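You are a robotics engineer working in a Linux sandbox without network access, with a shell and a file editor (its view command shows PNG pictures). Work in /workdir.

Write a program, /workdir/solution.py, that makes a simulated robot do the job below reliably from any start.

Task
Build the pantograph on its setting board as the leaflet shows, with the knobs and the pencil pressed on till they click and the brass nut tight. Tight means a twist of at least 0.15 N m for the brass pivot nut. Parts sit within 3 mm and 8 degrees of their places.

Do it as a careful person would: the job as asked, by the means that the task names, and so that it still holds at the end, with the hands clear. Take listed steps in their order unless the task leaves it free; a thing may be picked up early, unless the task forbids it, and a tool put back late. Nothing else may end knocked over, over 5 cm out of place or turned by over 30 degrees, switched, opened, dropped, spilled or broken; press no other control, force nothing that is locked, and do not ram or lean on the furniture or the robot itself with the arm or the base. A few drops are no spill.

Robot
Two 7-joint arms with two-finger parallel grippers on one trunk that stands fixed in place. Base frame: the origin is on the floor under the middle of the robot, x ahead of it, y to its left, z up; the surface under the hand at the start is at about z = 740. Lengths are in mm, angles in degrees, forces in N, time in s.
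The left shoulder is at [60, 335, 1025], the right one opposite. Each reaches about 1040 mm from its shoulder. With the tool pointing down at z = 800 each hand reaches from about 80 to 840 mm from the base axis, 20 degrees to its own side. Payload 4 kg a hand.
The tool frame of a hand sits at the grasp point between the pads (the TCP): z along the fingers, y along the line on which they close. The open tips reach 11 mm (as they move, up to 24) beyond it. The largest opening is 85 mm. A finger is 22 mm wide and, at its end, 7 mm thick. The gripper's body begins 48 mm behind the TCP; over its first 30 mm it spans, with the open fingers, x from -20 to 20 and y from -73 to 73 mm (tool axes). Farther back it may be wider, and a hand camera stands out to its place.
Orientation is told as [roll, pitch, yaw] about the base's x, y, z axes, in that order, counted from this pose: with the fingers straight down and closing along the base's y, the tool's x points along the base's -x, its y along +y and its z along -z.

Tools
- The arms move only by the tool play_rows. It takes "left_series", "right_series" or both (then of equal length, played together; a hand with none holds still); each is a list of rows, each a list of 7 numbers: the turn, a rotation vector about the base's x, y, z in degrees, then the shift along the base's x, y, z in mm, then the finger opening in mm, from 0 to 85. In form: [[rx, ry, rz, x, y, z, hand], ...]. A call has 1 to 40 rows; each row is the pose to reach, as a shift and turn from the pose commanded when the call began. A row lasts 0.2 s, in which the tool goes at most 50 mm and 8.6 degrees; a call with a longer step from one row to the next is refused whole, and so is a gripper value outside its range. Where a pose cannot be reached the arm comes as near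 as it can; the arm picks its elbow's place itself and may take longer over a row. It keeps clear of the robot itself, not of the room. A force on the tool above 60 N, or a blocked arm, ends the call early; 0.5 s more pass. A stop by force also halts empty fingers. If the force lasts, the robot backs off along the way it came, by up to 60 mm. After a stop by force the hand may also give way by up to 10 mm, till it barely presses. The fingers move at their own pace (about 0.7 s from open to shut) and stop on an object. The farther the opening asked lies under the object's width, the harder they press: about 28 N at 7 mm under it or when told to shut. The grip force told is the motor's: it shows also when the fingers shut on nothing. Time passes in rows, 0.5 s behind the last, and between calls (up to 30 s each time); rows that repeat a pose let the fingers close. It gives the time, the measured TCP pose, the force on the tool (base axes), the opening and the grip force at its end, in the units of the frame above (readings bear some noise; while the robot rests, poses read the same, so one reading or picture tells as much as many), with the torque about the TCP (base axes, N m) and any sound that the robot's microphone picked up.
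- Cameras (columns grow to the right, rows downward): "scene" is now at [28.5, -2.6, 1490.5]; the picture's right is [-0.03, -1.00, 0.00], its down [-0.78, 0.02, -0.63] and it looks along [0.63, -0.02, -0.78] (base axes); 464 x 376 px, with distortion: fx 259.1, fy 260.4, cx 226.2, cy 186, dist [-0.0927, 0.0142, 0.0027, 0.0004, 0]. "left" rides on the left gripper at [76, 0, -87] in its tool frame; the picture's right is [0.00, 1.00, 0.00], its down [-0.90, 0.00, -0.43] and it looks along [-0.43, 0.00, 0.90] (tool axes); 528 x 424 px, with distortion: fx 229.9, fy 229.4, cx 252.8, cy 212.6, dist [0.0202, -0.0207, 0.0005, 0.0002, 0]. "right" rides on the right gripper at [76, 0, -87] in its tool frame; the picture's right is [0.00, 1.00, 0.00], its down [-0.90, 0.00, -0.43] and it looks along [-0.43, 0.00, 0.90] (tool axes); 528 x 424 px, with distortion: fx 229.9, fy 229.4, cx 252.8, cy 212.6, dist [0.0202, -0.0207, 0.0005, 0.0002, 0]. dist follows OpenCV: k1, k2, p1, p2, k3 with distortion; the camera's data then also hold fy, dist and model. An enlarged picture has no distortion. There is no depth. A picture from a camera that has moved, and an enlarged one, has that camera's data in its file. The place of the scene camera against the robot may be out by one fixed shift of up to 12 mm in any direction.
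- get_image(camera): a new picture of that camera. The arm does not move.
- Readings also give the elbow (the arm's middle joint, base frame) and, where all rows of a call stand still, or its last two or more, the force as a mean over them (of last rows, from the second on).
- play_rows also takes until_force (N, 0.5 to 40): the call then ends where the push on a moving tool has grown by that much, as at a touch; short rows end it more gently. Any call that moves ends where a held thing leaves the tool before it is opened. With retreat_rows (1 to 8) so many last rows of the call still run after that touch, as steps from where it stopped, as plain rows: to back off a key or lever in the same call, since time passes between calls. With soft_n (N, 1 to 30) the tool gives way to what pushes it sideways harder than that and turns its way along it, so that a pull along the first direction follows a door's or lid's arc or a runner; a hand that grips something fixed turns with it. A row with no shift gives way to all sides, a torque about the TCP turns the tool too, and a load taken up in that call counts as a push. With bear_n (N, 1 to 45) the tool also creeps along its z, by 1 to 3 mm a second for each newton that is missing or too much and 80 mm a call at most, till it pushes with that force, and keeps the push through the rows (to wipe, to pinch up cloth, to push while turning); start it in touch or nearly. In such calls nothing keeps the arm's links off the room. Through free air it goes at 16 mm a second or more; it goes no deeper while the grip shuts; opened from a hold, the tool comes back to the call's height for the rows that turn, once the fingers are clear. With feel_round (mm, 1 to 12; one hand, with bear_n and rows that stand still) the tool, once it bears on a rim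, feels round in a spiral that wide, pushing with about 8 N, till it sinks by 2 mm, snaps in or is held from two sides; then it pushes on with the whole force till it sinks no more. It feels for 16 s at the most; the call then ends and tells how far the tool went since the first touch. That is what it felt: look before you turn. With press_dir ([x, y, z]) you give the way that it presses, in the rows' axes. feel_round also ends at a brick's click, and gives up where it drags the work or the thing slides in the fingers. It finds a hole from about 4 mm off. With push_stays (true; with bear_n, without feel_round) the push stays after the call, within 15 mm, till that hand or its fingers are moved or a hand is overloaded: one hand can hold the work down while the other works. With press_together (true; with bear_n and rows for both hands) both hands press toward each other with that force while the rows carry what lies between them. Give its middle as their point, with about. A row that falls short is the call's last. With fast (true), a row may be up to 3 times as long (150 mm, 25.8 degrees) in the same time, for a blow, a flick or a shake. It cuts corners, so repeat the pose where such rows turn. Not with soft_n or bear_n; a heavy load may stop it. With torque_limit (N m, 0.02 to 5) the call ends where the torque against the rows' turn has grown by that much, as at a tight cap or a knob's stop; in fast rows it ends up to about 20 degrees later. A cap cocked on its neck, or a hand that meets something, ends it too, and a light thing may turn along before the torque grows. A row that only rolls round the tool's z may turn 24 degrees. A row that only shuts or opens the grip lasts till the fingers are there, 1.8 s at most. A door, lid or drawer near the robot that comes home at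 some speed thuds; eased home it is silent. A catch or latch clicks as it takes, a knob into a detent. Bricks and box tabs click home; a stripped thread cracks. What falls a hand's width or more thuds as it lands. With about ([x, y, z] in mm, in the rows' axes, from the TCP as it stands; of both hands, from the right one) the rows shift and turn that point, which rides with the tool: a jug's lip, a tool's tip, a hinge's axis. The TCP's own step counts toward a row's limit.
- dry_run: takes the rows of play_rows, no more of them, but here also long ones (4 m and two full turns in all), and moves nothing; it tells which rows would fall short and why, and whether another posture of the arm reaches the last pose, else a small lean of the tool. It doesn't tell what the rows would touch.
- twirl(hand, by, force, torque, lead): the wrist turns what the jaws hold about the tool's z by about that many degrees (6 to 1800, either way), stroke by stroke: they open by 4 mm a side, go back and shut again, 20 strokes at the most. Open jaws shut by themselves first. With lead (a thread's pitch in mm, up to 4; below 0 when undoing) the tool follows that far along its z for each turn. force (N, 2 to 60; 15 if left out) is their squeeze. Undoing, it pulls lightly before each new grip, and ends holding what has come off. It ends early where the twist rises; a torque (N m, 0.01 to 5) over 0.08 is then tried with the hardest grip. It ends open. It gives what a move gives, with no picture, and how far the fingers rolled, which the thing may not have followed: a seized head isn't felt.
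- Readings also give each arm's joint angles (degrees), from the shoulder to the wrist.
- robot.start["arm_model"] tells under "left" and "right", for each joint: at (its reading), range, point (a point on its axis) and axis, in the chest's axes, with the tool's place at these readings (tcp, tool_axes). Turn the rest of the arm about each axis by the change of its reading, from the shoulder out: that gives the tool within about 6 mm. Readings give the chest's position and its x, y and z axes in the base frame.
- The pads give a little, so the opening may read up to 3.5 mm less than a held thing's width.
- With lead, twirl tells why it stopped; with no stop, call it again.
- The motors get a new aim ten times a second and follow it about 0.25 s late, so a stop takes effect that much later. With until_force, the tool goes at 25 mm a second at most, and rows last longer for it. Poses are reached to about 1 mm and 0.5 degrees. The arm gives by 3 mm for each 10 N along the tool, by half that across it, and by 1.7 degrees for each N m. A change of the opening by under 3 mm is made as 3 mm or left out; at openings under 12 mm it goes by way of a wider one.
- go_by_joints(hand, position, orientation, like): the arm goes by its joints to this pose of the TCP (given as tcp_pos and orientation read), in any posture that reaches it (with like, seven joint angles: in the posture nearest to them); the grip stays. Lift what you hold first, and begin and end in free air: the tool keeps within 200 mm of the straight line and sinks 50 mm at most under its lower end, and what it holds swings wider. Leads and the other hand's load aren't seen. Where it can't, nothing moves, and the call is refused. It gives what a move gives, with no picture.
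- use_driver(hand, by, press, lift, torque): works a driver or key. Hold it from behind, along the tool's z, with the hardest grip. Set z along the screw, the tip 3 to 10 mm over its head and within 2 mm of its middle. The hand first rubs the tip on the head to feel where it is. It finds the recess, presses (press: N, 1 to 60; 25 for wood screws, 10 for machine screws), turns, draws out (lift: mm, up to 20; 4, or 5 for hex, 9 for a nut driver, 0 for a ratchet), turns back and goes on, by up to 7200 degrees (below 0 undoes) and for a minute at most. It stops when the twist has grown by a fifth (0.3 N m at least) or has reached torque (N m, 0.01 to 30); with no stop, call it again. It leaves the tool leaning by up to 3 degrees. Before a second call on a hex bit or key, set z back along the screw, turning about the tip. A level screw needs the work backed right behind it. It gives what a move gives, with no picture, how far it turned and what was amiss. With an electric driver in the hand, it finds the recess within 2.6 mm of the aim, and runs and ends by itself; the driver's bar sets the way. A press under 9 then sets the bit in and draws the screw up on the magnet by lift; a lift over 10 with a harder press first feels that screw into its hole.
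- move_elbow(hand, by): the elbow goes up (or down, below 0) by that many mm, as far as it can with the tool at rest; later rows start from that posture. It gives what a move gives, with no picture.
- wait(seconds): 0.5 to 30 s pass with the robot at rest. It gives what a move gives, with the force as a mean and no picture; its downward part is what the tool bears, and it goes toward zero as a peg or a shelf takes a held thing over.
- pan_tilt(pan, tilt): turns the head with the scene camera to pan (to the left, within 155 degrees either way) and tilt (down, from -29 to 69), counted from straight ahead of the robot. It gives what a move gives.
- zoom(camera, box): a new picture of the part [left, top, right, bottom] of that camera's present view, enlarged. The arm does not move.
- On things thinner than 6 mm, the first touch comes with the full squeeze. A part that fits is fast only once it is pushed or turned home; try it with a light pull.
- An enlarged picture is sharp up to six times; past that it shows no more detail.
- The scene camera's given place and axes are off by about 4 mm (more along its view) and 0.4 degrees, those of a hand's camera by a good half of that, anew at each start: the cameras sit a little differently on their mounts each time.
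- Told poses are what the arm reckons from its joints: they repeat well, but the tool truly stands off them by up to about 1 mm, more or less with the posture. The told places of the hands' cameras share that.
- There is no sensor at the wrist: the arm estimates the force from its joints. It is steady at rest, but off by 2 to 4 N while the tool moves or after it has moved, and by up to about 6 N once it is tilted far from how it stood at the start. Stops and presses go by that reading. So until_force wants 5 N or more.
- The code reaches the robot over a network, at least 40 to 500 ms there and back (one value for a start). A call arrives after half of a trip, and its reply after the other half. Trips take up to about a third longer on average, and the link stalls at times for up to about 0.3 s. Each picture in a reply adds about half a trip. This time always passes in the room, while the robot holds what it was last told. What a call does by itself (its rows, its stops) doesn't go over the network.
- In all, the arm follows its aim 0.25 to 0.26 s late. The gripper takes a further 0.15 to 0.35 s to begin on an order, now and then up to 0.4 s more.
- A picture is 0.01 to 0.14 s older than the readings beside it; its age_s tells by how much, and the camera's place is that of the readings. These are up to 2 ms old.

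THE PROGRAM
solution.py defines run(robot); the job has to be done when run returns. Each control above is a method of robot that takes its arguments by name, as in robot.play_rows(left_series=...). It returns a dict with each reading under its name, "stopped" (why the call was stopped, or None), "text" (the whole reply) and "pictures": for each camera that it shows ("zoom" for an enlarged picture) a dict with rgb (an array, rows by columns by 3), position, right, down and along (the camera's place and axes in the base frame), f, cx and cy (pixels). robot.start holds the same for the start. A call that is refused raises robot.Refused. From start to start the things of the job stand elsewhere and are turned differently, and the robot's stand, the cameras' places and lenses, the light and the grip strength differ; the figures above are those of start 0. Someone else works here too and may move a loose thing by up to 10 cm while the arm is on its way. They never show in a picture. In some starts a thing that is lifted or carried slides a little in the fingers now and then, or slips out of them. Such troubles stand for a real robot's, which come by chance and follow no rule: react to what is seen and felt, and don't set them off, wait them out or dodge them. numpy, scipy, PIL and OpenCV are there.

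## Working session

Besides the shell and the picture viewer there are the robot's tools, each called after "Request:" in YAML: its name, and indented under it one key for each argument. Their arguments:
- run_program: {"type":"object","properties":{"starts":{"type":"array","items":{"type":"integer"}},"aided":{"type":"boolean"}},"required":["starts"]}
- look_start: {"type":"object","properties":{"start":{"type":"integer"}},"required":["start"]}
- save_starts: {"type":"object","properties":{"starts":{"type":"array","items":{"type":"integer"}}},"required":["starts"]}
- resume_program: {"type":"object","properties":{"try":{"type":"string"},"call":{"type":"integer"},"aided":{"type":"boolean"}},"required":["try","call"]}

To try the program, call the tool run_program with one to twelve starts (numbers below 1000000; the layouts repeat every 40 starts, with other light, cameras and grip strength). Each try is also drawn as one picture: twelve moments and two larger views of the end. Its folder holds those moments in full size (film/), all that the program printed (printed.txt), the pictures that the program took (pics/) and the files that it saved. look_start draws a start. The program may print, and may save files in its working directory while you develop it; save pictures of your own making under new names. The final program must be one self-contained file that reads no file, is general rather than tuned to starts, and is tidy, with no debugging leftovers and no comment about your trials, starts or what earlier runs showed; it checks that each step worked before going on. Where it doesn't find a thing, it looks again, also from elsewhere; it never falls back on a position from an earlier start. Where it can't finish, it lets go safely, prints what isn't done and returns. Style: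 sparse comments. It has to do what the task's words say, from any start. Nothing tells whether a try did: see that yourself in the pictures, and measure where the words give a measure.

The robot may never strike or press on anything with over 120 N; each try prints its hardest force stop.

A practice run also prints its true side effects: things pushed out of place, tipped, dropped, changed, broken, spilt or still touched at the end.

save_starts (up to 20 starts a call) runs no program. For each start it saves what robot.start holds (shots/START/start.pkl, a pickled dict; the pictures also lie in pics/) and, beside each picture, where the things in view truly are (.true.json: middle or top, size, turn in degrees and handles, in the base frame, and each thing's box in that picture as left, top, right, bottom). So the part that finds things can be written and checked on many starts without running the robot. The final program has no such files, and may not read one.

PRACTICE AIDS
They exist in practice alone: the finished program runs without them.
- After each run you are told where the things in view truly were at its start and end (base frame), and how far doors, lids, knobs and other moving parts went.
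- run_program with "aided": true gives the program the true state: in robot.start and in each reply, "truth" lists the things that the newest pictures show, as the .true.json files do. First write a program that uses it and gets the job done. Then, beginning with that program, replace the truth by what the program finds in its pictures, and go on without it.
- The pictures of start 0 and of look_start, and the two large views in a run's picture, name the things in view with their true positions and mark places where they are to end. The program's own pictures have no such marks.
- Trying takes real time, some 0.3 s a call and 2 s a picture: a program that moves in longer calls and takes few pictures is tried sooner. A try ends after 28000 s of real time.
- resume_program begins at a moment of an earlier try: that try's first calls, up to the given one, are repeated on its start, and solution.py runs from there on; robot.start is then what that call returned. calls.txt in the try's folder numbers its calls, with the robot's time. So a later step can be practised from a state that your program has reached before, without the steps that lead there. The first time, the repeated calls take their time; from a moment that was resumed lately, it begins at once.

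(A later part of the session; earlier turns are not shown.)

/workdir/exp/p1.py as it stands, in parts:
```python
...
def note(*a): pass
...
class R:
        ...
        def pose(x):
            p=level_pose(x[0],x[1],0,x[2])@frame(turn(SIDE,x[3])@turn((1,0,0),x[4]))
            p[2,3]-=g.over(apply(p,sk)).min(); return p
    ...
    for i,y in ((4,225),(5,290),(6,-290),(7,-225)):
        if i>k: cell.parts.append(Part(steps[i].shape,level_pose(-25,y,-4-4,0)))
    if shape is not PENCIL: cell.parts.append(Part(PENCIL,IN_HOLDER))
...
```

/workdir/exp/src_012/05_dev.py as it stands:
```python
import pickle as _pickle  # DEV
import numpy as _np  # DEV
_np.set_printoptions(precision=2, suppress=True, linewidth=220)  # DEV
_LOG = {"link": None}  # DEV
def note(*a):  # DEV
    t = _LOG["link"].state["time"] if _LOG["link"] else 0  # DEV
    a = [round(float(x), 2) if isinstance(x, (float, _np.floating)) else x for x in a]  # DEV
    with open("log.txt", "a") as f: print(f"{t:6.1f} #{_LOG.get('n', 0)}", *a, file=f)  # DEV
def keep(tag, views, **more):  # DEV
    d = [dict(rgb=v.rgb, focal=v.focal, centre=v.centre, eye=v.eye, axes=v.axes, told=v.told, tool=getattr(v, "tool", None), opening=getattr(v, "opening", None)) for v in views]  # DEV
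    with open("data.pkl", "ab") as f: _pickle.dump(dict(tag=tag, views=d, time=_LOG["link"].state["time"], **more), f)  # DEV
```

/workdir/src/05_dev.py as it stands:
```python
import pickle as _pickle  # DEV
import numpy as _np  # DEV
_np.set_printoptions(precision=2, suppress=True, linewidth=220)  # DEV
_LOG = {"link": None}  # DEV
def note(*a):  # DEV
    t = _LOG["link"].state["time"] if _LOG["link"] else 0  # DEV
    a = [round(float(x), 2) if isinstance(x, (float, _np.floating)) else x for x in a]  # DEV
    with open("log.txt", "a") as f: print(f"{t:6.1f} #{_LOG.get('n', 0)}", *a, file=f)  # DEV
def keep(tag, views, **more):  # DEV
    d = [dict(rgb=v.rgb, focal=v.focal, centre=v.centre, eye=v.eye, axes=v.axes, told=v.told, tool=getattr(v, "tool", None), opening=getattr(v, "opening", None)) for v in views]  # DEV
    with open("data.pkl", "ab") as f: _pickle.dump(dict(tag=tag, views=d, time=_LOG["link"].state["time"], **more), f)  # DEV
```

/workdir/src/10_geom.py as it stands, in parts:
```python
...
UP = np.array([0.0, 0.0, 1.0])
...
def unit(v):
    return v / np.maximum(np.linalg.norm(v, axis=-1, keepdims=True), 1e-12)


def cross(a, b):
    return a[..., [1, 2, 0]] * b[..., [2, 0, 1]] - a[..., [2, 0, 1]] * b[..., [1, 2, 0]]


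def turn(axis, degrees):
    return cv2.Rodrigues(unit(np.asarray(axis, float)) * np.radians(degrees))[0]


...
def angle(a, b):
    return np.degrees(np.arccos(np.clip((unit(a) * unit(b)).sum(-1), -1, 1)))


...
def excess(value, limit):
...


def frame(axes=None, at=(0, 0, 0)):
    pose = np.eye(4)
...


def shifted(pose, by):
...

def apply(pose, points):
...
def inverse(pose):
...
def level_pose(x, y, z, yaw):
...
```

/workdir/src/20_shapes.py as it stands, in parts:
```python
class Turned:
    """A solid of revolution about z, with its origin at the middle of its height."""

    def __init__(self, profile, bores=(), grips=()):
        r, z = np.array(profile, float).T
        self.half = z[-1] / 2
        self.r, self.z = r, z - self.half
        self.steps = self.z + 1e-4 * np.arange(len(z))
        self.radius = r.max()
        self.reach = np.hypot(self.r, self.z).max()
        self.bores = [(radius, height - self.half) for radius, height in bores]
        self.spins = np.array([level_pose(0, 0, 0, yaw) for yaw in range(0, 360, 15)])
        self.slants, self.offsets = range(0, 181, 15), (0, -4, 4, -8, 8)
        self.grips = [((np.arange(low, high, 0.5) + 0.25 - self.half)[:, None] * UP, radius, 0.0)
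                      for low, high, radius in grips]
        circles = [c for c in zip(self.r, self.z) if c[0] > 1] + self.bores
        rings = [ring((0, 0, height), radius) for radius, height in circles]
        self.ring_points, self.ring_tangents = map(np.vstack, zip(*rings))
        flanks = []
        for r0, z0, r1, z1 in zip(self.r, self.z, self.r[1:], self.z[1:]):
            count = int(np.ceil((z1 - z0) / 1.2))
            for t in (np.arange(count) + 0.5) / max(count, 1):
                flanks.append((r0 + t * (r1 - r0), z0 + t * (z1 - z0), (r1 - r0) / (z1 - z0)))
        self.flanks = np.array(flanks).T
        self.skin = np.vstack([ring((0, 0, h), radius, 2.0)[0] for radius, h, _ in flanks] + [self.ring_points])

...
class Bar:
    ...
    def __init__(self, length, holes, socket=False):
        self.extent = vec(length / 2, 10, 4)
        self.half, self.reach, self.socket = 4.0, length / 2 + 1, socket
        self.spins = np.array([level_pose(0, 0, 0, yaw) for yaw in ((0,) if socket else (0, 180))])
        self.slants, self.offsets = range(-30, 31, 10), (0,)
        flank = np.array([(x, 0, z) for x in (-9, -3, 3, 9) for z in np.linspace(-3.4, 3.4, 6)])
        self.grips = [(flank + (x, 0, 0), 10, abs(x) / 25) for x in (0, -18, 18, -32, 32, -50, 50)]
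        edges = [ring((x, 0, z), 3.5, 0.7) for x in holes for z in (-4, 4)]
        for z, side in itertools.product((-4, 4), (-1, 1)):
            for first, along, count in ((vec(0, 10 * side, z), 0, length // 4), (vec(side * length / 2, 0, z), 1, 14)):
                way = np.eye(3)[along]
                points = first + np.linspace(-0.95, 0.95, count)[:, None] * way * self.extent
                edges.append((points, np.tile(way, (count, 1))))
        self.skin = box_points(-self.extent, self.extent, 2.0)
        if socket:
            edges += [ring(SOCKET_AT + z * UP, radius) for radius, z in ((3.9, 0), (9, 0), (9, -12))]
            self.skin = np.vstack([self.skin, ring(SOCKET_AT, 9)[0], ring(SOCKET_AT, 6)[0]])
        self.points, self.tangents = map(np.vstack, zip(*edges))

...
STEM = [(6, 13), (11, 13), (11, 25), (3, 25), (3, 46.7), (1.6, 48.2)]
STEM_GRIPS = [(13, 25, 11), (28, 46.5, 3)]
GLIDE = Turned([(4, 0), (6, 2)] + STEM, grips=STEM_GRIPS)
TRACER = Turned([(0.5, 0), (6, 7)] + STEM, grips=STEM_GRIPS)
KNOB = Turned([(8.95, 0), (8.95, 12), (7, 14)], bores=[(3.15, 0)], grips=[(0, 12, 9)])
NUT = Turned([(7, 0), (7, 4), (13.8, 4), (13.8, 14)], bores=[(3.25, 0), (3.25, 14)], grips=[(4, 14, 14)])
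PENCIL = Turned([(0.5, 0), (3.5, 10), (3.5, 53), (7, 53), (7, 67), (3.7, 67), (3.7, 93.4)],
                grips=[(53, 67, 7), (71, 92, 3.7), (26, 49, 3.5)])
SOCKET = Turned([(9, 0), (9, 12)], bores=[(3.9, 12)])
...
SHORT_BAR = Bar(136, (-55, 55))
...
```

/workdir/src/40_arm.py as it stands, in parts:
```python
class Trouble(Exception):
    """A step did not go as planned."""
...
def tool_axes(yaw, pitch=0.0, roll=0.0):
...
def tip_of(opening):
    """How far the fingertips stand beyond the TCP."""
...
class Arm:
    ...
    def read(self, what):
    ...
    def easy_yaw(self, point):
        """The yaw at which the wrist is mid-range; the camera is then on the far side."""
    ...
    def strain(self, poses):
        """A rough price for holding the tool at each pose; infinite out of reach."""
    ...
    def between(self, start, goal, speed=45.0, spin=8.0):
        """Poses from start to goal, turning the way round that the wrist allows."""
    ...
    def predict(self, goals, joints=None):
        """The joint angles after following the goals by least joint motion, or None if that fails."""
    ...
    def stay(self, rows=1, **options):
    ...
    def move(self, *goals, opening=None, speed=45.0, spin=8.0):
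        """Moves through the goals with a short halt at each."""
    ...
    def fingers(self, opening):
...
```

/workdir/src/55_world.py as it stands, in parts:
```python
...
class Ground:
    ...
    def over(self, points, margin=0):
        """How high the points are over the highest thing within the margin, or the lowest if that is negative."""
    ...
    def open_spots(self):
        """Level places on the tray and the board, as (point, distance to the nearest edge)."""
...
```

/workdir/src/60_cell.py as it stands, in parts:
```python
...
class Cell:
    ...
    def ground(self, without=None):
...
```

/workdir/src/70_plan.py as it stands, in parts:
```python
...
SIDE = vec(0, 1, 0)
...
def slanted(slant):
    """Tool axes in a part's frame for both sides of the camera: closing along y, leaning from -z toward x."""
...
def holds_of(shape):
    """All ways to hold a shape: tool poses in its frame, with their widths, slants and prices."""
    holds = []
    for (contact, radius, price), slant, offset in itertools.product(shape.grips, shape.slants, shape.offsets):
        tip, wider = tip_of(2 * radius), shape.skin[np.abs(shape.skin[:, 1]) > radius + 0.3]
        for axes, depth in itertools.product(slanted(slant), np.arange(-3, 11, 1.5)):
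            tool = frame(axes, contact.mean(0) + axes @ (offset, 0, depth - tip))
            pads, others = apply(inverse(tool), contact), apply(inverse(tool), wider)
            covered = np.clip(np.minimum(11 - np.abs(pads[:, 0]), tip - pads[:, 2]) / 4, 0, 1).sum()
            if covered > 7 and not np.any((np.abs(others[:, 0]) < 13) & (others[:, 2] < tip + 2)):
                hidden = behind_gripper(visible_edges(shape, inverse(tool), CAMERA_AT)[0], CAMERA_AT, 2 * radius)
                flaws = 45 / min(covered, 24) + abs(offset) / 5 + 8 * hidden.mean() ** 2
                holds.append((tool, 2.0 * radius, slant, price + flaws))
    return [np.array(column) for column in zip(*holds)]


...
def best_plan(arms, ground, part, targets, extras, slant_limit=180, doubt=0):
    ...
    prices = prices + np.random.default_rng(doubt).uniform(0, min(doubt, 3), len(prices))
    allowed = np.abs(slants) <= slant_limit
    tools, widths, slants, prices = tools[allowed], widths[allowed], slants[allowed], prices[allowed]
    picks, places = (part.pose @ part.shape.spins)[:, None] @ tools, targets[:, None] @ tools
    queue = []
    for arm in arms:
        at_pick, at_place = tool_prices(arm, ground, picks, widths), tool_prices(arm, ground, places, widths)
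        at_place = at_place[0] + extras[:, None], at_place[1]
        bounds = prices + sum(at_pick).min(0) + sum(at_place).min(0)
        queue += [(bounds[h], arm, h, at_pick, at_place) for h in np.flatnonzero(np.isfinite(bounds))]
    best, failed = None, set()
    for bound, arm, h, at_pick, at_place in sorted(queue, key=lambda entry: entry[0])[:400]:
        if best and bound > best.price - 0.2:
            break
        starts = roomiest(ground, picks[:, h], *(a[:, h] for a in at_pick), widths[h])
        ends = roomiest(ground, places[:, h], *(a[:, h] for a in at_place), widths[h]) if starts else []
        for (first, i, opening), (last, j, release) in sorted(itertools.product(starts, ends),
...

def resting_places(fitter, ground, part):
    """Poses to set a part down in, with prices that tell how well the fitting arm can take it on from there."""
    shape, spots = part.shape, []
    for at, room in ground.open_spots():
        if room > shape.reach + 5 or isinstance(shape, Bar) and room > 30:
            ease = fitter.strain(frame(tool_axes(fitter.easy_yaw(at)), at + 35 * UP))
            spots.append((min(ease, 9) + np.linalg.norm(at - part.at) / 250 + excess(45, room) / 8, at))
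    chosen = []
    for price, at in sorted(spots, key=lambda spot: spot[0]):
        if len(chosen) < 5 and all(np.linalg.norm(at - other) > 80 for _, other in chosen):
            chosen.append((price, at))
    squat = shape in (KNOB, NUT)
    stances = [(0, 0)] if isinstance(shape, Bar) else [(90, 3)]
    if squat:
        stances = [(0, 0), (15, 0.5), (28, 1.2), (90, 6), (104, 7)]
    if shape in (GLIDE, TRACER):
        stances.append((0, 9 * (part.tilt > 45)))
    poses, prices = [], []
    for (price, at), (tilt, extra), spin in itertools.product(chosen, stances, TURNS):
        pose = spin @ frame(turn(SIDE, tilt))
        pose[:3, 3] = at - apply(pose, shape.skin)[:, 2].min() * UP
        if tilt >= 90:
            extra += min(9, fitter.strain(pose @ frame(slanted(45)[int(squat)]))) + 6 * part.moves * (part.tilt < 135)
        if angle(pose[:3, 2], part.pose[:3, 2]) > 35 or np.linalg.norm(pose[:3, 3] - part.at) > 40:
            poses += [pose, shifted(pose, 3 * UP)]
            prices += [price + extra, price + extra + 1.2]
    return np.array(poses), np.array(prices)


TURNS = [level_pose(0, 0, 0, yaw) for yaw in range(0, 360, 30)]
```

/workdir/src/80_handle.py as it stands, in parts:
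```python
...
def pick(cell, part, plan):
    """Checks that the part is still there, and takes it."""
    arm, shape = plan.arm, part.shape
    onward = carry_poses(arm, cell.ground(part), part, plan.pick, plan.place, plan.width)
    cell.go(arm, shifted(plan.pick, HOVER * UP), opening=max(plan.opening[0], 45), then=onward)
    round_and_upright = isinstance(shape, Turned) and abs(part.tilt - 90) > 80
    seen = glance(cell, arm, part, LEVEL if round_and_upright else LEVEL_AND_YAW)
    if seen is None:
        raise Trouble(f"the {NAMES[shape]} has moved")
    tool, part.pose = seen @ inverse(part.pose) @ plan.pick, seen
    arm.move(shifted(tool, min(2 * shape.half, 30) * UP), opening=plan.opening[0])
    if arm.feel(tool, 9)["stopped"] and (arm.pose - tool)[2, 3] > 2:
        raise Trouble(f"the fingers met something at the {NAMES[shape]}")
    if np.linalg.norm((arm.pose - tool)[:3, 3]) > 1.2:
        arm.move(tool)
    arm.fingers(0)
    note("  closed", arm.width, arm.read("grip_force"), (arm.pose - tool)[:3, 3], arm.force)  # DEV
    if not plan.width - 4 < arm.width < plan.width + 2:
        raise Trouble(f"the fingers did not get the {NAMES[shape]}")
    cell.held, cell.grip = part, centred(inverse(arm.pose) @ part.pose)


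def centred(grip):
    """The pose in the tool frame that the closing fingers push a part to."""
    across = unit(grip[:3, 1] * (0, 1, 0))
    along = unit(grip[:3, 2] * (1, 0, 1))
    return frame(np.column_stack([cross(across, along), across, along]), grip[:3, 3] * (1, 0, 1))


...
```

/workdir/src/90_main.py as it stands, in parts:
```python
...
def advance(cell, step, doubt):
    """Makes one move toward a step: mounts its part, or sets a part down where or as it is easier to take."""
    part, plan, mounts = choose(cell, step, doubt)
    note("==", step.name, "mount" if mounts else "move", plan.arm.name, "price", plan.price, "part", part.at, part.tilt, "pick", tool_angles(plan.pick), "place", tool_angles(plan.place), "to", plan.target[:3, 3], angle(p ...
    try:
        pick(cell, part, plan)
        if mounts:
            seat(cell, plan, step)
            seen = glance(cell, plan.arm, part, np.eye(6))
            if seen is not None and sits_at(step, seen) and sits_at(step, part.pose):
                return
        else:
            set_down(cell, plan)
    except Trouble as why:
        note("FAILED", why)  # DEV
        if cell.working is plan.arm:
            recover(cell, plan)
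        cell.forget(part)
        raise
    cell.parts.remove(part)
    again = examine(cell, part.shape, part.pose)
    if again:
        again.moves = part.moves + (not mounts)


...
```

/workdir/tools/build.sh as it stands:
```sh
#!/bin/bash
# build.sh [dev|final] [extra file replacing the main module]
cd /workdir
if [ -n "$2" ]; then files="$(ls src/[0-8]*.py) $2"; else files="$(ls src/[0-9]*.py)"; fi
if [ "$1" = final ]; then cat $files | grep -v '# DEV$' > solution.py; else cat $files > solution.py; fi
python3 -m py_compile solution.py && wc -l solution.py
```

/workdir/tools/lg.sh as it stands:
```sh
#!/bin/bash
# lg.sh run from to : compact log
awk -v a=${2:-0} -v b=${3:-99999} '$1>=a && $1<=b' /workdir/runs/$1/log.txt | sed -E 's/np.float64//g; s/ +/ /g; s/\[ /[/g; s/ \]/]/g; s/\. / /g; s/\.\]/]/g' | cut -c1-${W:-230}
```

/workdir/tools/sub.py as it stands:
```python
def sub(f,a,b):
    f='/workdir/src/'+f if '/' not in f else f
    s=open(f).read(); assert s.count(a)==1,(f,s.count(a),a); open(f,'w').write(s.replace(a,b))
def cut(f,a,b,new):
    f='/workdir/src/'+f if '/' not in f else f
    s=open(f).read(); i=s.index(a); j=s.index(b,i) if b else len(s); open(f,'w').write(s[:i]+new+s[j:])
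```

```bash
cd /workdir && python3 - <<'E'
exec(open('tools/sub.py').read())
f='src/20_shapes.py'
sub(f,'''    """A solid of revolution about z, with its origin at the middle of its height."""

    def __init__(self, profile, bores=(), grips=()):''','''    """A solid of revolution about z, with its origin at the middle of its height.

    Grips are (bottom, top, radius) of the walls to take it by. Faces are (bottom, top, radius) of the two level
    faces to take it by when it lies, with the radius down to which both are clear.
    """

    def __init__(self, profile, bores=(), grips=(), faces=None):''')
sub(f,'''        self.radius = r.max()
''','''        self.faces = faces
''')
sub(f,'''        self.slants, self.offsets = range(-30, 31, 10), (0,)
''','''        self.slants, self.offsets, self.faces = range(-30, 31, 10), (0,), None
''')
sub(f,'GLIDE = Turned([(4, 0), (6, 2)] + STEM, grips=STEM_GRIPS)','GLIDE = Turned([(4, 0), (6, 2)] + STEM, grips=STEM_GRIPS, faces=(13, 25, 6))')
sub(f,'+ STEM, grips=STEM_GRIPS)\nKNOB','+ STEM, grips=STEM_GRIPS, faces=(13, 25, 6))\nKNOB')
sub(f,'grips=[(0, 12, 9)])','grips=[(0, 12, 9)], faces=(0, 14, 0))')
sub(f,'''bores=[(3.25, 0), (3.25, 14)], grips=[(4, 14, 14)])''','''bores=[(3.25, 0), (3.25, 14)],
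             grips=[(4, 14, 14)], faces=(0, 14, 0))''')
sub(f,'(26, 49, 3.5)])','(26, 49, 3.5)], faces=(53, 67, 3.7))')
f='src/70_plan.py'
sub(f,'''    return [np.array(column) for column in zip(*holds)]''','''    if shape.faces:
        bottom, top, clear = shape.faces
        for spin, axes, offset in itertools.product(shape.spins[[-2, -1, 0, 1, 2]], slanted(90), shape.offsets):
            axes = spin[:3, :3] @ axes @ turn(UP, 90)
            at = ((bottom + top) / 2 - shape.half) * UP + axes @ (offset, 0, -clear - tip_of(top - bottom))
            holds.append((frame(axes, at), top - bottom, 90, 9 + abs(offset) / 5))
    return [np.array(column) for column in zip(*holds)]''')
f='src/80_handle.py'
sub(f,'''    cell.held, cell.grip = part, centred(inverse(arm.pose) @ part.pose)


def centred(grip):
    """The pose in the tool frame that the closing fingers push a part to."""
    across = unit(grip[:3, 1] * (0, 1, 0))
    along = unit(grip[:3, 2] * (1, 0, 1))
    return frame(np.column_stack([cross(across, along), across, along]), grip[:3, 3] * (1, 0, 1))
''','''    miss = (inverse(arm.pose) @ tool)[:3, 3] * (1, 0, 1)
    cell.held, cell.grip = part, shifted(inverse(plan.place) @ plan.target, miss)
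''')
E
grep -n "\.radius" src/*.py; export OMP_NUM_THREADS=1; (timeout 550 python3 exp/p1.py pencil 80 1 > /tmp/a.txt 2>&1 &  timeout 550 python3 exp/p1.py "white glide" 80 1 > /tmp/b.txt 2>&1; wait); cat /tmp/a.txt /tmp/b.txt;  (timeout 250 python3 exp/p1.py knob 80 1 > /tmp/a.txt 2>&1 &  timeout 250 python3 exp/p1.py "brass nut" 60 1 > /tmp/b.txt 2>&1; wait); cat /tmp/a.txt /tmp/b.txt
```

```text
61 b[645.0, -110.0] [ -25. -224.  -14.] t85 h58 | mvr 8 | mvr 12 | mvr 18 | Mr 13 2s
pencil 0 fail of 80
white glide 0 fail of 80
9 b[645.0, -10.0] [ -92. -193.  -11.] t90 h-71 FAIL 2s
17 b[645.0, -110.0] [69. 59.  7.] t180 h0 FAIL 1s
18 b[645.0, 90.0] [-47. 150.   9.] t90 h-171 FAIL 1s
knob 3 fail of 80
31 b[645.0, 90.0] [108.  82.  14.] t90 h71 | mvl 11 | mvl 4 | mvl 4 | Ml 4 5s
46 b[645.0, -60.0] [51. -5.  7.] t0 h0 FAIL 2s
brass nut 1 fail of 60
```

```bash
cd /workdir && python3 - <<'E'
exec(open('tools/sub.py').read())
f='src/70_plan.py'
sub(f,'(90, 6), (104, 7)]\n','(90, 6), (104, 7), (180, 14)]\n')
sub(f,'''            holds.append((frame(axes, at), top - bottom, 90, 9 + abs(offset) / 5))
''','''            holds.append((frame(axes, at), top - bottom, 90, 9 + abs(offset) / 5))
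            if _DEV["axial"]: holds[-1] = holds[-1][:3] + (holds[-1][3] - 12,)  # DEV
''')
sub('src/90_main.py','''        pick(cell, part, plan)
''','''        pick(cell, part, plan)
        if mounts: _sabotage(cell, plan, step)  # DEV
''')
open('src/05_dev.py','a').write('''_DEV = dict(drop=0.0, axial=False)  # DEV
def _sabotage(cell, plan, step):  # DEV
    rng = _DEV.setdefault("rng", _np.random.default_rng(int(abs(cell.link.robot.start["left_tcp_pos"][0]) * 10 + abs(cell.link.robot.start["right_tcp_pos"][1]) * 1000)))  # DEV
    if step.name in _DEV or rng.random() >= _DEV["drop"] * (2 if step.shape is PENCIL else 1): return  # DEV
    _DEV[step.name] = 1; arm = plan.arm  # DEV
    way = cell.way(arm, shifted(plan.place, (step.travel + 18) * UP))  # DEV
    if arm.predict(way) is None: return  # DEV
    poses = sum((arm.between(a, b, 28) for a, b in zip([arm.pose] + way, way)), [])  # DEV
    k = int(rng.integers(min(3, len(poses) - 1), len(poses)))  # DEV
    arm.move(*[w for w in way if any(abs(w - p).max() < 1e-3 for p in poses[:k])], poses[k])  # DEV
    note("SABOTAGE", step.name, arm.pose[:3, 3]); arm.fingers(arm.width + 12); arm.stay(3); arm.fingers(0)  # DEV
    raise Trouble("sabotage")  # DEV
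''')
E
export OMP_NUM_THREADS=1; (timeout 280 python3 exp/p1.py "pencil bar" 40 1 > /tmp/a.txt 2>&1 &  timeout 280 python3 exp/p1.py "short bar" 40 1 > /tmp/b.txt 2>&1; wait); cat /tmp/a.txt /tmp/b.txt;  (timeout 250 python3 exp/p1.py knob 80 1 > /tmp/a.txt 2>&1 &  timeout 250 python3 exp/p1.py "plain long bar" 40 1 > /tmp/b.txt 2>&1; wait); cat /tmp/a.txt /tmp/b.txt
```

```text
3 b[645.0, -60.0] [-133.   72.  -10.] t25 h-89 FAIL 0s
15 b[645.0, -10.0] [  -8. -191.  -11.] t3 h2 FAIL 0s
23 b[645.0, -60.0] [ 90. 115.   4.] t0 h-72 | mvl 12 | mvl 9 | mvl 9 | mvl 9 | mvl 9 | mvl 9 LOOP 2s
pencil bar 2 fail of 40
3 b[645.0, -60.0] [-135.   72.  -15.] t4 h-88 FAIL 0s
15 b[645.0, -10.0] [  -4. -193.  -16.] t0 h-1 | mvr 9 other FAIL 2s
31 b[645.0, 90.0] [114.  86.   4.] t4 h80 FAIL 0s
short bar 3 fail of 40
9 b[645.0, -10.0] [ -92. -193.  -11.] t90 h-71 FAIL 2s
17 b[645.0, -110.0] [69. 59.  7.] t180 h0 | mvr 28 | mvr 20 | mvr 11 | Mr 8 5s
18 b[645.0, 90.0] [-47. 150.   9.] t90 h-171 FAIL 1s
knob 2 fail of 80
3 b[645.0, -60.0] [-133.   72.  -10.] t25 h-89 FAIL 0s
15 b[645.0, -10.0] [  -8. -192.   -9.] t23 h1 FAIL 2s
plain long bar 2 fail of 40
```

```bash
cd /workdir && python3 - <<'E'
exec(open('tools/sub.py').read())
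f='src/70_plan.py'
s=open(f).read()
i=s.index('def resting_places')
s=s[:i]+'''def resting_places(fitter, ground, part):
    """Poses to set a part down in, with prices that tell how well the fitting arm can take it on from there."""
    shape, spots, chosen = part.shape, [], []
    if isinstance(shape, Bar):
        y = 290 if shape is SHORT_BAR else 225
        poses = [level_pose(-25, side * y, -4 + rise, yaw) for side in (-1, 1) for yaw in (0, 180) for rise in (0, 3)]
        poses = [pose for pose in poses if ground.over(apply(pose, shape.skin), 3).min() > -1]
        return np.reshape(poses, (-1, 4, 4)), np.array([pose[2, 3] / 3 + 2 for pose in poses])
    for at, room in ground.open_spots():
        if room > shape.reach + 5:
            ease = fitter.strain(frame(tool_axes(fitter.easy_yaw(at)), at + 35 * UP))
            spots.append((min(ease, 9) + np.linalg.norm(at - part.at) / 250 + excess(45, room) / 8, at))
    for price, at in sorted(spots, key=lambda spot: spot[0]):
        if len(chosen) < 5 and all(np.linalg.norm(at - other) > 80 for _, other in chosen):
            chosen.append((price, at))
    squat = shape in (KNOB, NUT)
    stances = [(0, 0), (15, 0.5), (28, 1.2), (90, 6), (104, 7), (180, 14)] if squat else [(90, 3)]
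    if shape in (GLIDE, TRACER):
        stances.append((0, 9 * (part.tilt > 45)))
    poses, prices = [], []
    for (price, at), (tilt, extra), yaw in itertools.product(chosen, stances, range(0, 360, 30)):
        pose = frame(turn(UP, yaw) @ turn(SIDE, tilt))
        pose[:3, 3] = at - apply(pose, shape.skin)[:, 2].min() * UP
        if tilt >= 90:
            onward = fitter.strain(pose @ frame(slanted(45)[int(squat)]))
            extra += min(9, onward) + 6 * part.moves * (part.tilt < 135)
        if angle(pose[:3, 2], part.pose[:3, 2]) > 35 or np.linalg.norm(pose[:3, 3] - part.at) > 40:
            poses += [pose, shifted(pose, 3 * UP)]
            prices += [price + extra, price + extra + 1.2]
    return np.reshape(poses, (-1, 4, 4)), np.array(prices)
'''
open(f,'w').write(s)
sub(f,"sum(at_pick).min(0) + sum(at_place).min(0)","sum(at_pick).min(0) + sum(at_place).min(0, initial=np.inf)")
E
grep -n "TURNS" src/*.py; sed -i 's/level_pose(-25,y,-4-4,0)/level_pose(-25,y,-8,0)/' exp/p1.py; tools/lg.sh 018_start14 | grep -E "examine (short|plain|pencil bar)" | head -5;  tools/lg.sh 018_start14 260 310 | cut -c1-150
```

```text
 106.0 #59 examine short bar [-25.15 -289.15 -6.5] -> [-24.55 -290.25 -7.4] tilt 0.0 score 0.86
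 115.2 #64 examine short bar [-25.15 290.04 -6.5] -> [-24.91 289.98 -7.25] tilt 0.0 score 0.81
 125.4 #69 examine pencil bar [-27.16 -222.55 -6.5] -> [-24.32 -225.09 -7.84] tilt 0.0 score 0.76
 136.2 #74 examine plain long bar [-25.15 225.46 -6.5] -> [-25.1 225.02 -7.63] tilt 0.0 score 0.68
 282.4 #181 examine short bar [-25.85 135.98 10] -> [-18.65 119.95 10.67] tilt 7.01 score 0.17
 263.4 #164 felt [0.51 -0.13 -0] [-0.8 0.5 6.3] [0.14 0.16 -0.05]
 266.4 #168 glance [0.22 -0.21 0.85] [-2.86 2.41 0.07] score 0.76
 266.4 #168 == the lower short bar mount left price 3.28 part [-24.91 289.98 -7.25] 0.0 pick [0 0 -179.97] place [0 0 140.48] to [-27.57 -35 16] 0.0 w
 269.3 #170 glance [-0.14 -0.29 0] [0 0 -0.05] score 0.67
 272.9 #173 closed 20.1 38.9 [-0.08 0.01 0.04] [0.1 -0 1.2]
 275.3 #174 > play_rows stopped in row 8 (left hand): the held thing left the tool 
 275.3 #174 FAILED the left arm was stopped: stopped in row 8 (left hand): the held thing left the tool; the commanded pose is now the measured one
 276.4 #175 recover [-25.84 136 77.81] 0.0
 278.9 #177 TROUBLE the left arm was stopped: stopped in row 8 (left hand): the held thing left the tool; the commanded pose is now the measured one
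 282.4 #181 examine short bar [-25.85 135.98 10] -> [-18.65 119.95 10.67] tilt 7.01 score 0.17
 286.6 #185 likely short bar 0.96 [-34 210] 171
 293.0 #189 examine short bar [-20.29 213.81 -18.5] -> [-25.36 213.12 -15.2] tilt 0.0 score 0.78
 293.0 #189 == the lower short bar mount right price 3.48 part [-24.55 -290.25 -7.4] 0.0 pick [0 0 -180] place [0 0 140.48] to [-27.57 -35 16] 0.0 w 2
 301.2 #192 glance [0.34 0.3 0] [0 0 -0.02] score 0.67
 304.8 #195 closed 20.1 38.1 [0.54 0.22 -0.29] [-0.9 0.6 1.2]
 308.0 #197 in hand [-0.47 -0.51 0.07] 0.27 score 0.74 0.47 width 20.1
```

```bash
cd /workdir && sed -i 's/level_pose(-25, side \* y, -4 + rise, yaw)/level_pose(-25, side * y, rise - 8, yaw)/; s/pose\[2, 3\] \/ 3 + 2 for pose in poses/(pose[2, 3] + 8) \/ 3 for pose in poses/' src/70_plan.py; export OMP_NUM_THREADS=1; (timeout 280 python3 exp/p1.py "pencil bar" 60 1 > /tmp/a.txt 2>&1 &  timeout 280 python3 exp/p1.py "short bar" 60 1 > /tmp/b.txt 2>&1; wait); cat /tmp/a.txt /tmp/b.txt
```

```text
3 b[645.0, -60.0] [-133.   72.  -10.] t25 h-89 FAIL 0s
15 b[645.0, -10.0] [  -8. -191.  -11.] t3 h2 FAIL 0s
23 b[645.0, -60.0] [ 90. 115.   4.] t0 h-72 FAIL 0s
44 b[645.0, -60.0] [ 77. 365.   2.] t0 h-79 FAIL 0s
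54 b[645.0, -60.0] [61. 98. 18.] t10 h-115 FAIL 0s
pencil bar 5 fail of 60
3 b[645.0, -60.0] [-135.   72.  -15.] t4 h-88 FAIL 0s
15 b[645.0, -10.0] [  -4. -193.  -16.] t0 h-1 FAIL 1s
31 b[645.0, 90.0] [114.  86.   4.] t4 h80 FAIL 0s
short bar 3 fail of 60
```

```bash
cd /workdir && sed -i 's/^_DEV = dict(drop=0.0, axial=False)/_DEV = dict(drop=0.3, axial=True)/' src/05_dev.py && tools/build.sh dev && python3 tools/names.py | grep -v "unused local"; cp -r src exp/src_019
```

```text
1832 solution.py
undefined []
unused ['_']
unused methods []
long [1077, 1091, 1151, 1189, 1211, 1375]
```

Request:
run_program:
  starts: [16,17,18,19,20,21,22,23]
  aided: true

```text
start 16: the program ran to its end; ended at 1697 s after 840 calls; force stops 0; side effects: none; picture: runs/019_start16/film.png
truly, at the start (base frame, mm): white glide middle [619.0, 469.0, 753.0], turned -17.0 degrees; white glide middle [510.0, 467.0, 764.0], turned -92.0 degrees; red tracer middle [732.0, 470.0, 764.0], turned 124.0 degrees; white glide middle [417.0, 361.0, 776.0], turned 30.0 degrees; plain long bar middle [570.0, 265.0, 764.0], turned -180.0 degrees; short bar middle [570.0, 330.0, 764.0], turned 180.0 degrees; pencil bar middle [570.0, -185.0, 770.0], turned -180.0 degrees; short bar middle [570.0, -250.0, 764.0], turned 180.0 degrees; pivot knob middle [548.0, -394.0, 747.0], turned -32.0 degrees; pivot knob middle [404.0, -71.0, 747.0], turned -34.0 degrees; pivot knob middle [601.0, -379.0, 759.0], turned 38.0 degrees; pivot knob middle [668.0, -390.0, 747.0], turned 88.0 degrees; brass pivot nut middle [444.0, -2.0, 759.0], turned -170.0 degrees; collared pencil middle [695.0, -260.0, 801.0], turned -90.0 degrees; setting board middle [595.0, 40.0, 776.0],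 turned -90.0 degrees; pantograph parts board middle [570.0, 40.0, 774.0], turned -90.0 degrees
truly, at the end (base frame, mm): white glide middle [610.0, -30.0, 783.0], turned -90.0 degrees; white glide middle [695.0, 40.0, 783.0], turned 101.0 degrees; red tracer middle [526.0, 40.0, 783.0], turned 169.0 degrees; white glide middle [610.0, 110.0, 783.0], turned -48.0 degrees; plain long bar middle [611.0, 110.0, 788.0], turned 141.0 degrees; short bar middle [568.0, 5.0, 788.0], turned 140.0 degrees; pencil bar middle [610.0, -30.0, 802.0], turned -141.0 degrees; short bar middle [568.0, 75.0, 796.0], turned -141.0 degrees; pivot knob middle [610.0, -30.0, 807.0], turned -92.0 degrees; pivot knob middle [610.0, 110.0, 807.0], turned -64.0 degrees; pivot knob middle [695.0, 40.0, 807.0], turned 22.0 degrees; pivot knob middle [526.0, 40.0, 807.0], turned 45.0 degrees; brass pivot nut middle [526.0, 180.0, 799.0], turned 160.0 degrees; collared pencil middle [525.0, -100.0, 806.0], turned 42.0 degrees

start 17: the program ran to its end; ended at 1195 s after 525 calls; force stops 0; side effects: none; picture: runs/019_start17/film.png
truly, at the start (base frame, mm): white glide middle [452.0, 253.0, 764.0], turned 160.0 degrees; white glide middle [518.0, 298.0, 776.0], turned 116.0 degrees; red tracer middle [660.0, 401.0, 776.0], turned 135.0 degrees; white glide middle [786.0, 420.0, 764.0], turned 40.0 degrees; plain long bar middle [620.0, 215.0, 764.0], turned -180.0 degrees; short bar middle [620.0, 280.0, 764.0], turned -180.0 degrees; pencil bar middle [620.0, -235.0, 770.0], turned -180.0 degrees; short bar middle [620.0, -300.0, 764.0], turned -180.0 degrees; pivot knob middle [475.0, -89.0, 759.0], turned 149.0 degrees; pivot knob middle [420.0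, -337.0, 747.0], turned 110.0 degrees; pivot knob middle [448.0, -401.0, 749.0], turned 90.0 degrees; pivot knob middle [657.0, -381.0, 759.0], turned 21.0 degrees; brass pivot nut middle [789.0, -421.0, 747.0], turned 23.0 degrees; collared pencil middle [745.0, -310.0, 801.0], turned -90.0 degrees; pantograph parts board middle [620.0, -10.0, 774.0], turned -90.0 degrees; setting board middle [645.0, -10.0, 776.0], turned -90.0 degrees
truly, at the end (base frame, mm): white glide middle [661.0, -80.0, 783.0], turned -155.0 degrees; white glide middle [661.0, 60.0, 783.0], turned 100.0 degrees; red tracer middle [576.0, -10.0, 783.0], turned 155.0 degrees; plain long bar middle [661.0, 60.0, 788.0], turned 141.0 degrees; short bar middle [618.0, 25.0, 796.0], turned -141.0 degrees; pencil bar middle [661.0, -79.0, 802.0], turned -140.0 degrees; short bar middle [619.0, -45.0, 788.0], turned 141.0 degrees; pivot knob middle [746.0, -10.0, 807.0], turned -166.0 degrees; brass pivot nut middle [575.0, 130.0, 799.0], turned 45.0 degrees; collared pencil middle [577.0, -150.0, 806.0], turned -73.0 degrees

start 18: the program ran to its end; ended at 943 s after 490 calls; force stops 0; side effects: none; picture: runs/019_start18/film.png
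truly, at the start (base frame, mm): white glide middle [407.0, 30.0, 753.0], turned -152.0 degrees; white glide middle [519.0, 373.0, 764.0], turned -77.0 degrees; red tracer middle [420.0, 154.0, 776.0], turned 10.0 degrees; white glide middle [468.0, 231.0, 776.0], turned 113.0 degrees; plain long bar middle [570.0, 165.0, 764.0], turned -180.0 degrees; short bar middle [570.0, 230.0, 764.0], turned -180.0 degrees; pencil bar middle [570.0, -285.0, 770.0], turned -180.0 degrees; short bar middle [570.0, -350.0, 764.0], turned -180.0 degrees; pivot knob middle [468.0, -357.0, 759.0], turned -54.0 degrees; pivot knob middle [556.0, -439.0, 759.0], turned -7.0 degrees; pivot knob middle [587.0, -490.0, 749.0], turned -3.0 degrees; pivot knob middle [598.0, -449.0, 759.0], turned 12.0 degrees; brass pivot nut middle [467.0, -471.0, 759.0], turned 8.0 degrees; collared pencil middle [695.0, -360.0, 801.0], turned -90.0 degrees; setting board middle [595.0, -60.0, 776.0], turned -90.0 degrees; pantograph parts board middle [570.0, -60.0, 774.0], turned -90.0 degrees
truly, at the end (base frame, mm): white glide middle [610.0, -130.0, 783.0], turned -178.0 degrees; white glide middle [695.0, -60.0, 783.0], turned -47.0 degrees; red tracer middle [526.0, -60.0, 783.0], turned -20.0 degrees; white glide middle [610.0, 10.0, 783.0], turned 82.0 degrees; plain long bar middle [611.0, 10.0, 788.0], turned 141.0 degrees; short bar middle [568.0, -96.0, 788.0], turned 141.0 degrees; pencil bar middle [570.0, -285.0, 770.0], turned -180.0 degrees; short bar middle [568.0, -52.0, 796.0], turned -143.0 degrees; pivot knob middle [468.0, -357.0, 759.0], turned -54.0 degrees; pivot knob middle [556.0, -439.0, 759.0], turned -7.0 degrees; pivot knob middle [587.0, -490.0, 749.0], turned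 -3.0 degrees; pivot knob middle [598.0, -449.0, 759.0], turned 12.0 degrees; brass pivot nut middle [467.0, -471.0, 759.0], turned 8.0 degrees; collared pencil middle [695.0, -360.0, 801.0], turned -90.0 degrees
Stopped: no short bar was found.
Not done: the upper short bar; the pencil bar; the knob on the apex pin; the knob on the left pin; the knob on the right pin; the knob on the tracer pin; the brass nut; the pencil.

start 19: the program ran to its end; ended at 664 s after 346 calls; force stops 0; side effects: none; picture: runs/019_start19/film.png
truly, at the start (base frame, mm): white glide middle [697.0, 369.0, 764.0], turned 90.0 degrees; white glide middle [784.0, 314.0, 751.0], turned -90.0 degrees; red tracer middle [517.0, 382.0, 751.0], turned -1.0 degrees; white glide middle [458.0, 255.0, 776.0], turned 77.0 degrees; plain long bar middle [570.0, 165.0, 764.0], turned -180.0 degrees; short bar middle [570.0, 230.0, 764.0], turned -180.0 degrees; pencil bar middle [570.0, -285.0, 770.0], turned -180.0 degrees; short bar middle [570.0, -350.0, 764.0], turned -180.0 degrees; pivot knob middle [405.0, -440.0, 749.0], turned 75.0 degrees; pivot knob middle [478.0, -327.0, 759.0], turned 170.0 degrees; pivot knob middle [468.0, -537.0, 749.0], turned -9.0 degrees; pivot knob middle [423.0, -246.0, 759.0], turned -143.0 degrees; brass pivot nut middle [404.0, -401.0, 749.0], turned 10.0 degrees; collared pencil middle [695.0, -360.0, 801.0], turned -90.0 degrees; setting board middle [595.0, -60.0, 776.0], turned -90.0 degrees; pantograph parts board middle [570.0, -60.0, 774.0], turned -90.0 degrees
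truly, at the end (base frame, mm): white glide middle [610.0, -130.0, 783.0], turned -88.0 degrees; red tracer middle [526.0, -60.0, 783.0], turned -56.0 degrees; white glide middle [610.0, 10.0, 783.0], turned 47.0 degrees; plain long bar middle [610.0, 10.0, 788.0], turned 141.0 degrees; short bar middle [567.0, 8.0, 776.0], turned 147.0 degrees; pencil bar middle [570.0, -285.0, 770.0], turned -180.0 degrees; short bar middle [568.0, -95.0, 788.0], turned 141.0 degrees; pivot knob middle [405.0, -440.0, 749.0], turned 75.0 degrees; pivot knob middle [478.0, -327.0, 759.0], turned 170.0 degrees; pivot knob middle [468.0, -537.0, 749.0], turned -9.0 degrees; pivot knob middle [423.0, -246.0, 759.0], turned -143.0 degrees; brass pivot nut middle [404.0, -401.0, 749.0], turned 11.0 degrees; collared pencil middle [695.0, -360.0, 801.0], turned -90.0 degrees
Stopped: the short bar cannot be taken.
Not done: the upper short bar; the pencil bar; the knob on the apex pin; the knob on the left pin; the knob on the right pin; the knob on the tracer pin; the brass nut; the pencil.

start 20: the program ran to its end; ended at 482 s after 246 calls; force stops 0; side effects: none; picture: runs/019_start20/film.png
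truly, at the start (base frame, mm): white glide middle [456.0, 399.0, 776.0], turned 31.0 degrees; white glide middle [420.0, 258.0, 776.0], turned -90.0 degrees; red tracer middle [426.0, 137.0, 776.0], turned 163.0 degrees; white glide middle [439.0, 345.0, 776.0], turned 122.0 degrees; plain long bar middle [570.0, 215.0, 764.0], turned -180.0 degrees; short bar middle [570.0, 280.0, 764.0], turned -180.0 degrees; pencil bar middle [570.0, -235.0, 770.0], turned -180.0 degrees; short bar middle [570.0, -300.0, 764.0], turned -180.0 degrees; pivot knob middle [673.0, -374.0, 759.0], turned -102.0 degrees; pivot knob middle [450.0, -291.0, 759.0], turned 162.0 degrees; pivot knob middle [665.0, -440.0, 747.0], turned -21.0 degrees; pivot knob middle [402.0, -432.0, 747.0], turned -26.0 degrees; brass pivot nut middle [450.0, -368.0, 759.0], turned 83.0 degrees; collared pencil middle [695.0, -310.0, 801.0], turned -90.0 degrees; setting board middle [595.0, -10.0, 776.0], turned -90.0 degrees; pantograph parts board middle [570.0, -10.0, 774.0], turned -90.0 degrees
truly, at the end (base frame, mm): white glide middle [695.0, -10.0, 783.0], turned 62.0 degrees; white glide middle [610.0, -80.0, 783.0], turned 134.0 degrees; red tracer middle [525.0, -10.0, 783.0], turned 148.0 degrees; white glide middle [610.0, 60.0, 783.0], turned 110.0 degrees; plain long bar middle [611.0, 60.0, 788.0], turned 140.0 degrees; short bar middle [566.0, 57.0, 776.0], turned 146.0 degrees; pencil bar middle [570.0, -235.0, 770.0], turned -180.0 degrees; short bar middle [568.0, -45.0, 788.0], turned 140.0 degrees; pivot knob middle [673.0, -374.0, 759.0], turned -102.0 degrees; pivot knob middle [450.0, -291.0, 759.0], turned 162.0 degrees; pivot knob middle [665.0, -440.0, 747.0], turned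 -21.0 degrees; pivot knob middle [402.0, -432.0, 747.0], turned -26.0 degrees; brass pivot nut middle [450.0, -368.0, 759.0], turned 83.0 degrees; collared pencil middle [695.0, -310.0, 801.0], turned -90.0 degrees
Stopped: the short bar cannot be taken.
Not done: the upper short bar; the pencil bar; the knob on the apex pin; the knob on the left pin; the knob on the right pin; the knob on the tracer pin; the brass nut; the pencil.

start 21: the program ran to its end; ended at 1142 s after 542 calls; force stops 0; side effects: none; picture: runs/019_start21/film.png
truly, at the start (base frame, mm): white glide middle [606.0, 505.0, 776.0], turned 49.0 degrees; white glide middle [477.0, 353.0, 776.0], turned -69.0 degrees; red tracer middle [484.0, 556.0, 751.0], turned 171.0 degrees; white glide middle [766.0, 568.0, 751.0], turned -180.0 degrees; plain long bar middle [620.0, 315.0, 764.0], turned -180.0 degrees; short bar middle [620.0, 380.0, 764.0], turned -180.0 degrees; pencil bar middle [620.0, -135.0, 770.0], turned -180.0 degrees; short bar middle [620.0, -200.0, 764.0], turned -180.0 degrees; pivot knob middle [723.0, -275.0, 759.0], turned -16.0 degrees; pivot knob middle [469.0, -92.0, 759.0], turned 132.0 degrees; pivot knob middle [606.0, -286.0, 759.0], turned 71.0 degrees; pivot knob middle [762.0, -328.0, 759.0], turned 96.0 degrees; brass pivot nut middle [493.0, -252.0, 759.0], turned -147.0 degrees; collared pencil middle [745.0, -210.0, 801.0], turned -90.0 degrees; pantograph parts board middle [620.0, 90.0, 774.0], turned -90.0 degrees; setting board middle [645.0, 90.0, 776.0], turned -90.0 degrees
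truly, at the end (base frame, mm): white glide middle [745.0, 90.0, 783.0], turned 36.0 degrees; white glide middle [661.0, 20.0, 783.0], turned 102.0 degrees; red tracer middle [575.0, 90.0, 783.0], turned -108.0 degrees; white glide middle [660.0, 160.0, 783.0], turned 140.0 degrees; plain long bar middle [660.0, 160.0, 788.0], turned 141.0 degrees; short bar middle [618.0, 55.0, 788.0], turned 141.0 degrees; pencil bar middle [661.0, 20.0, 802.0], turned -140.0 degrees; short bar middle [618.0, 125.0, 796.0], turned -141.0 degrees; pivot knob middle [661.0, 20.0, 807.0], turned 14.0 degrees; pivot knob middle [745.0, 90.0, 807.0], turned 178.0 degrees; pivot knob middle [660.0, 160.0, 807.0], turned 177.0 degrees; pivot knob middle [575.0, 90.0, 807.0], turned 103.0 degrees; brass pivot nut middle [575.0, 229.0, 799.0], turned 159.0 degrees; collared pencil middle [577.0, -51.0, 806.0], turned -75.0 degrees

start 22: the program ran to its end; ended at 559 s after 278 calls; force stops 0; side effects: none; picture: runs/019_start22/film.png
truly, at the start (base frame, mm): white glide middle [696.0, 467.0, 751.0], turned 178.0 degrees; white glide middle [670.0, 404.0, 776.0], turned 94.0 degrees; red tracer middle [481.0, 303.0, 763.0], turned -174.0 degrees; white glide middle [406.0, 379.0, 764.0], turned -164.0 degrees; plain long bar middle [570.0, 215.0, 764.0], turned -180.0 degrees; short bar middle [570.0, 280.0, 764.0], turned -180.0 degrees; pencil bar middle [570.0, -235.0, 770.0], turned -180.0 degrees; short bar middle [570.0, -300.0, 764.0], turned -180.0 degrees; pivot knob middle [663.0, -419.0, 759.0], turned -156.0 degrees; pivot knob middle [480.0, -444.0, 749.0], turned 6.0 degrees; pivot knob middle [433.0, -335.0, 759.0], turned -138.0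 degrees; pivot knob middle [738.0, -419.0, 747.0], turned -95.0 degrees; brass pivot nut middle [401.0, -237.0, 753.0], turned -86.0 degrees; collared pencil middle [695.0, -310.0, 801.0], turned -90.0 degrees; setting board middle [595.0, -10.0, 776.0], turned -90.0 degrees; pantograph parts board middle [570.0, -10.0, 774.0], turned -90.0 degrees
truly, at the end (base frame, mm): white glide middle [610.0, -80.0, 783.0], turned 70.0 degrees; white glide middle [695.0, -9.0, 783.0], turned 83.0 degrees; red tracer middle [525.0, -10.0, 783.0], turned -150.0 degrees; white glide middle [610.0, 60.0, 783.0], turned 106.0 degrees; plain long bar middle [577.0, 187.0, 761.0], turned 178.0 degrees; short bar middle [570.0, 280.0, 764.0], turned -180.0 degrees; pencil bar middle [570.0, -235.0, 770.0], turned -180.0 degrees; short bar middle [570.0, -300.0, 764.0], turned -180.0 degrees; pivot knob middle [663.0, -419.0, 759.0], turned -156.0 degrees; pivot knob middle [480.0, -444.0, 749.0], turned 6.0 degrees; pivot knob middle [433.0, -335.0, 759.0], turned -138.0 degrees; pivot knob middle [738.0, -419.0, 747.0], turned -95.0 degrees; brass pivot nut middle [401.0, -237.0, 753.0], turned -86.0 degrees; collared pencil middle [695.0, -310.0, 801.0], turned -90.0 degrees
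Stopped: the plain long bar cannot be taken.
Not done: the plain long bar; the lower short bar; the upper short bar; the pencil bar; the knob on the apex pin; the knob on the left pin; the knob on the right pin; the knob on the tracer pin; the brass nut; the pencil.

start 23: the program ran to its end; ended at 1117 s after 570 calls; force stops 0; side effects: none; picture: runs/019_start23/film.png
truly, at the start (base frame, mm): white glide middle [471.0, 163.0, 776.0], turned 123.0 degrees; white glide middle [476.0, 39.0, 776.0], turned -136.0 degrees; red tracer middle [751.0, 277.0, 776.0], turned 177.0 degrees; white glide middle [514.0, 318.0, 764.0], turned -69.0 degrees; plain long bar middle [620.0, 115.0, 764.0], turned -180.0 degrees; short bar middle [620.0, 180.0, 764.0], turned -180.0 degrees; pencil bar middle [620.0, -335.0, 770.0], turned -180.0 degrees; short bar middle [620.0, -400.0, 764.0], turned -180.0 degrees; pivot knob middle [818.0, -492.0, 747.0], turned -71.0 degrees; pivot knob middle [419.0, -503.0, 747.0], turned -97.0 degrees; pivot knob middle [424.0, -329.0, 747.0], turned -121.0 degrees; pivot knob middle [653.0, -491.0, 759.0], turned 86.0 degrees; brass pivot nut middle [450.0, -247.0, 753.0], turned -84.0 degrees; collared pencil middle [745.0, -410.0, 801.0], turned -90.0 degrees; setting board middle [645.0, -110.0, 776.0], turned -90.0 degrees; pantograph parts board middle [620.0, -110.0, 774.0], turned -90.0 degrees
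truly, at the end (base frame, mm): white glide middle [661.0, -39.0, 783.0], turned 104.0 degrees; white glide middle [746.0, -109.0, 783.0], turned 169.0 degrees; red tracer middle [576.0, -109.0, 783.0], turned 32.0 degrees; white glide middle [661.0, -179.0, 783.0], turned 130.0 degrees; plain long bar middle [662.0, -39.0, 788.0], turned 141.0 degrees; short bar middle [619.0, -74.0, 796.0], turned 39.0 degrees; pencil bar middle [661.0, -179.0, 802.0], turned -140.0 degrees; short bar middle [619.0, -144.0, 788.0], turned 140.0 degrees; pivot knob middle [661.0, -39.0, 807.0], turned 122.0 degrees; pivot knob middle [661.0, -179.0, 807.0], turned -13.0 degrees; pivot knob middle [576.0, -109.0, 807.0], turned 2.0 degrees; pivot knob middle [746.0, -109.0, 807.0], turned 115.0 degrees; brass pivot nut middle [576.0, 31.0, 799.0], turned -160.0 degrees; collared pencil middle [577.0, -249.0, 806.0], turned -75.0 degrees
```

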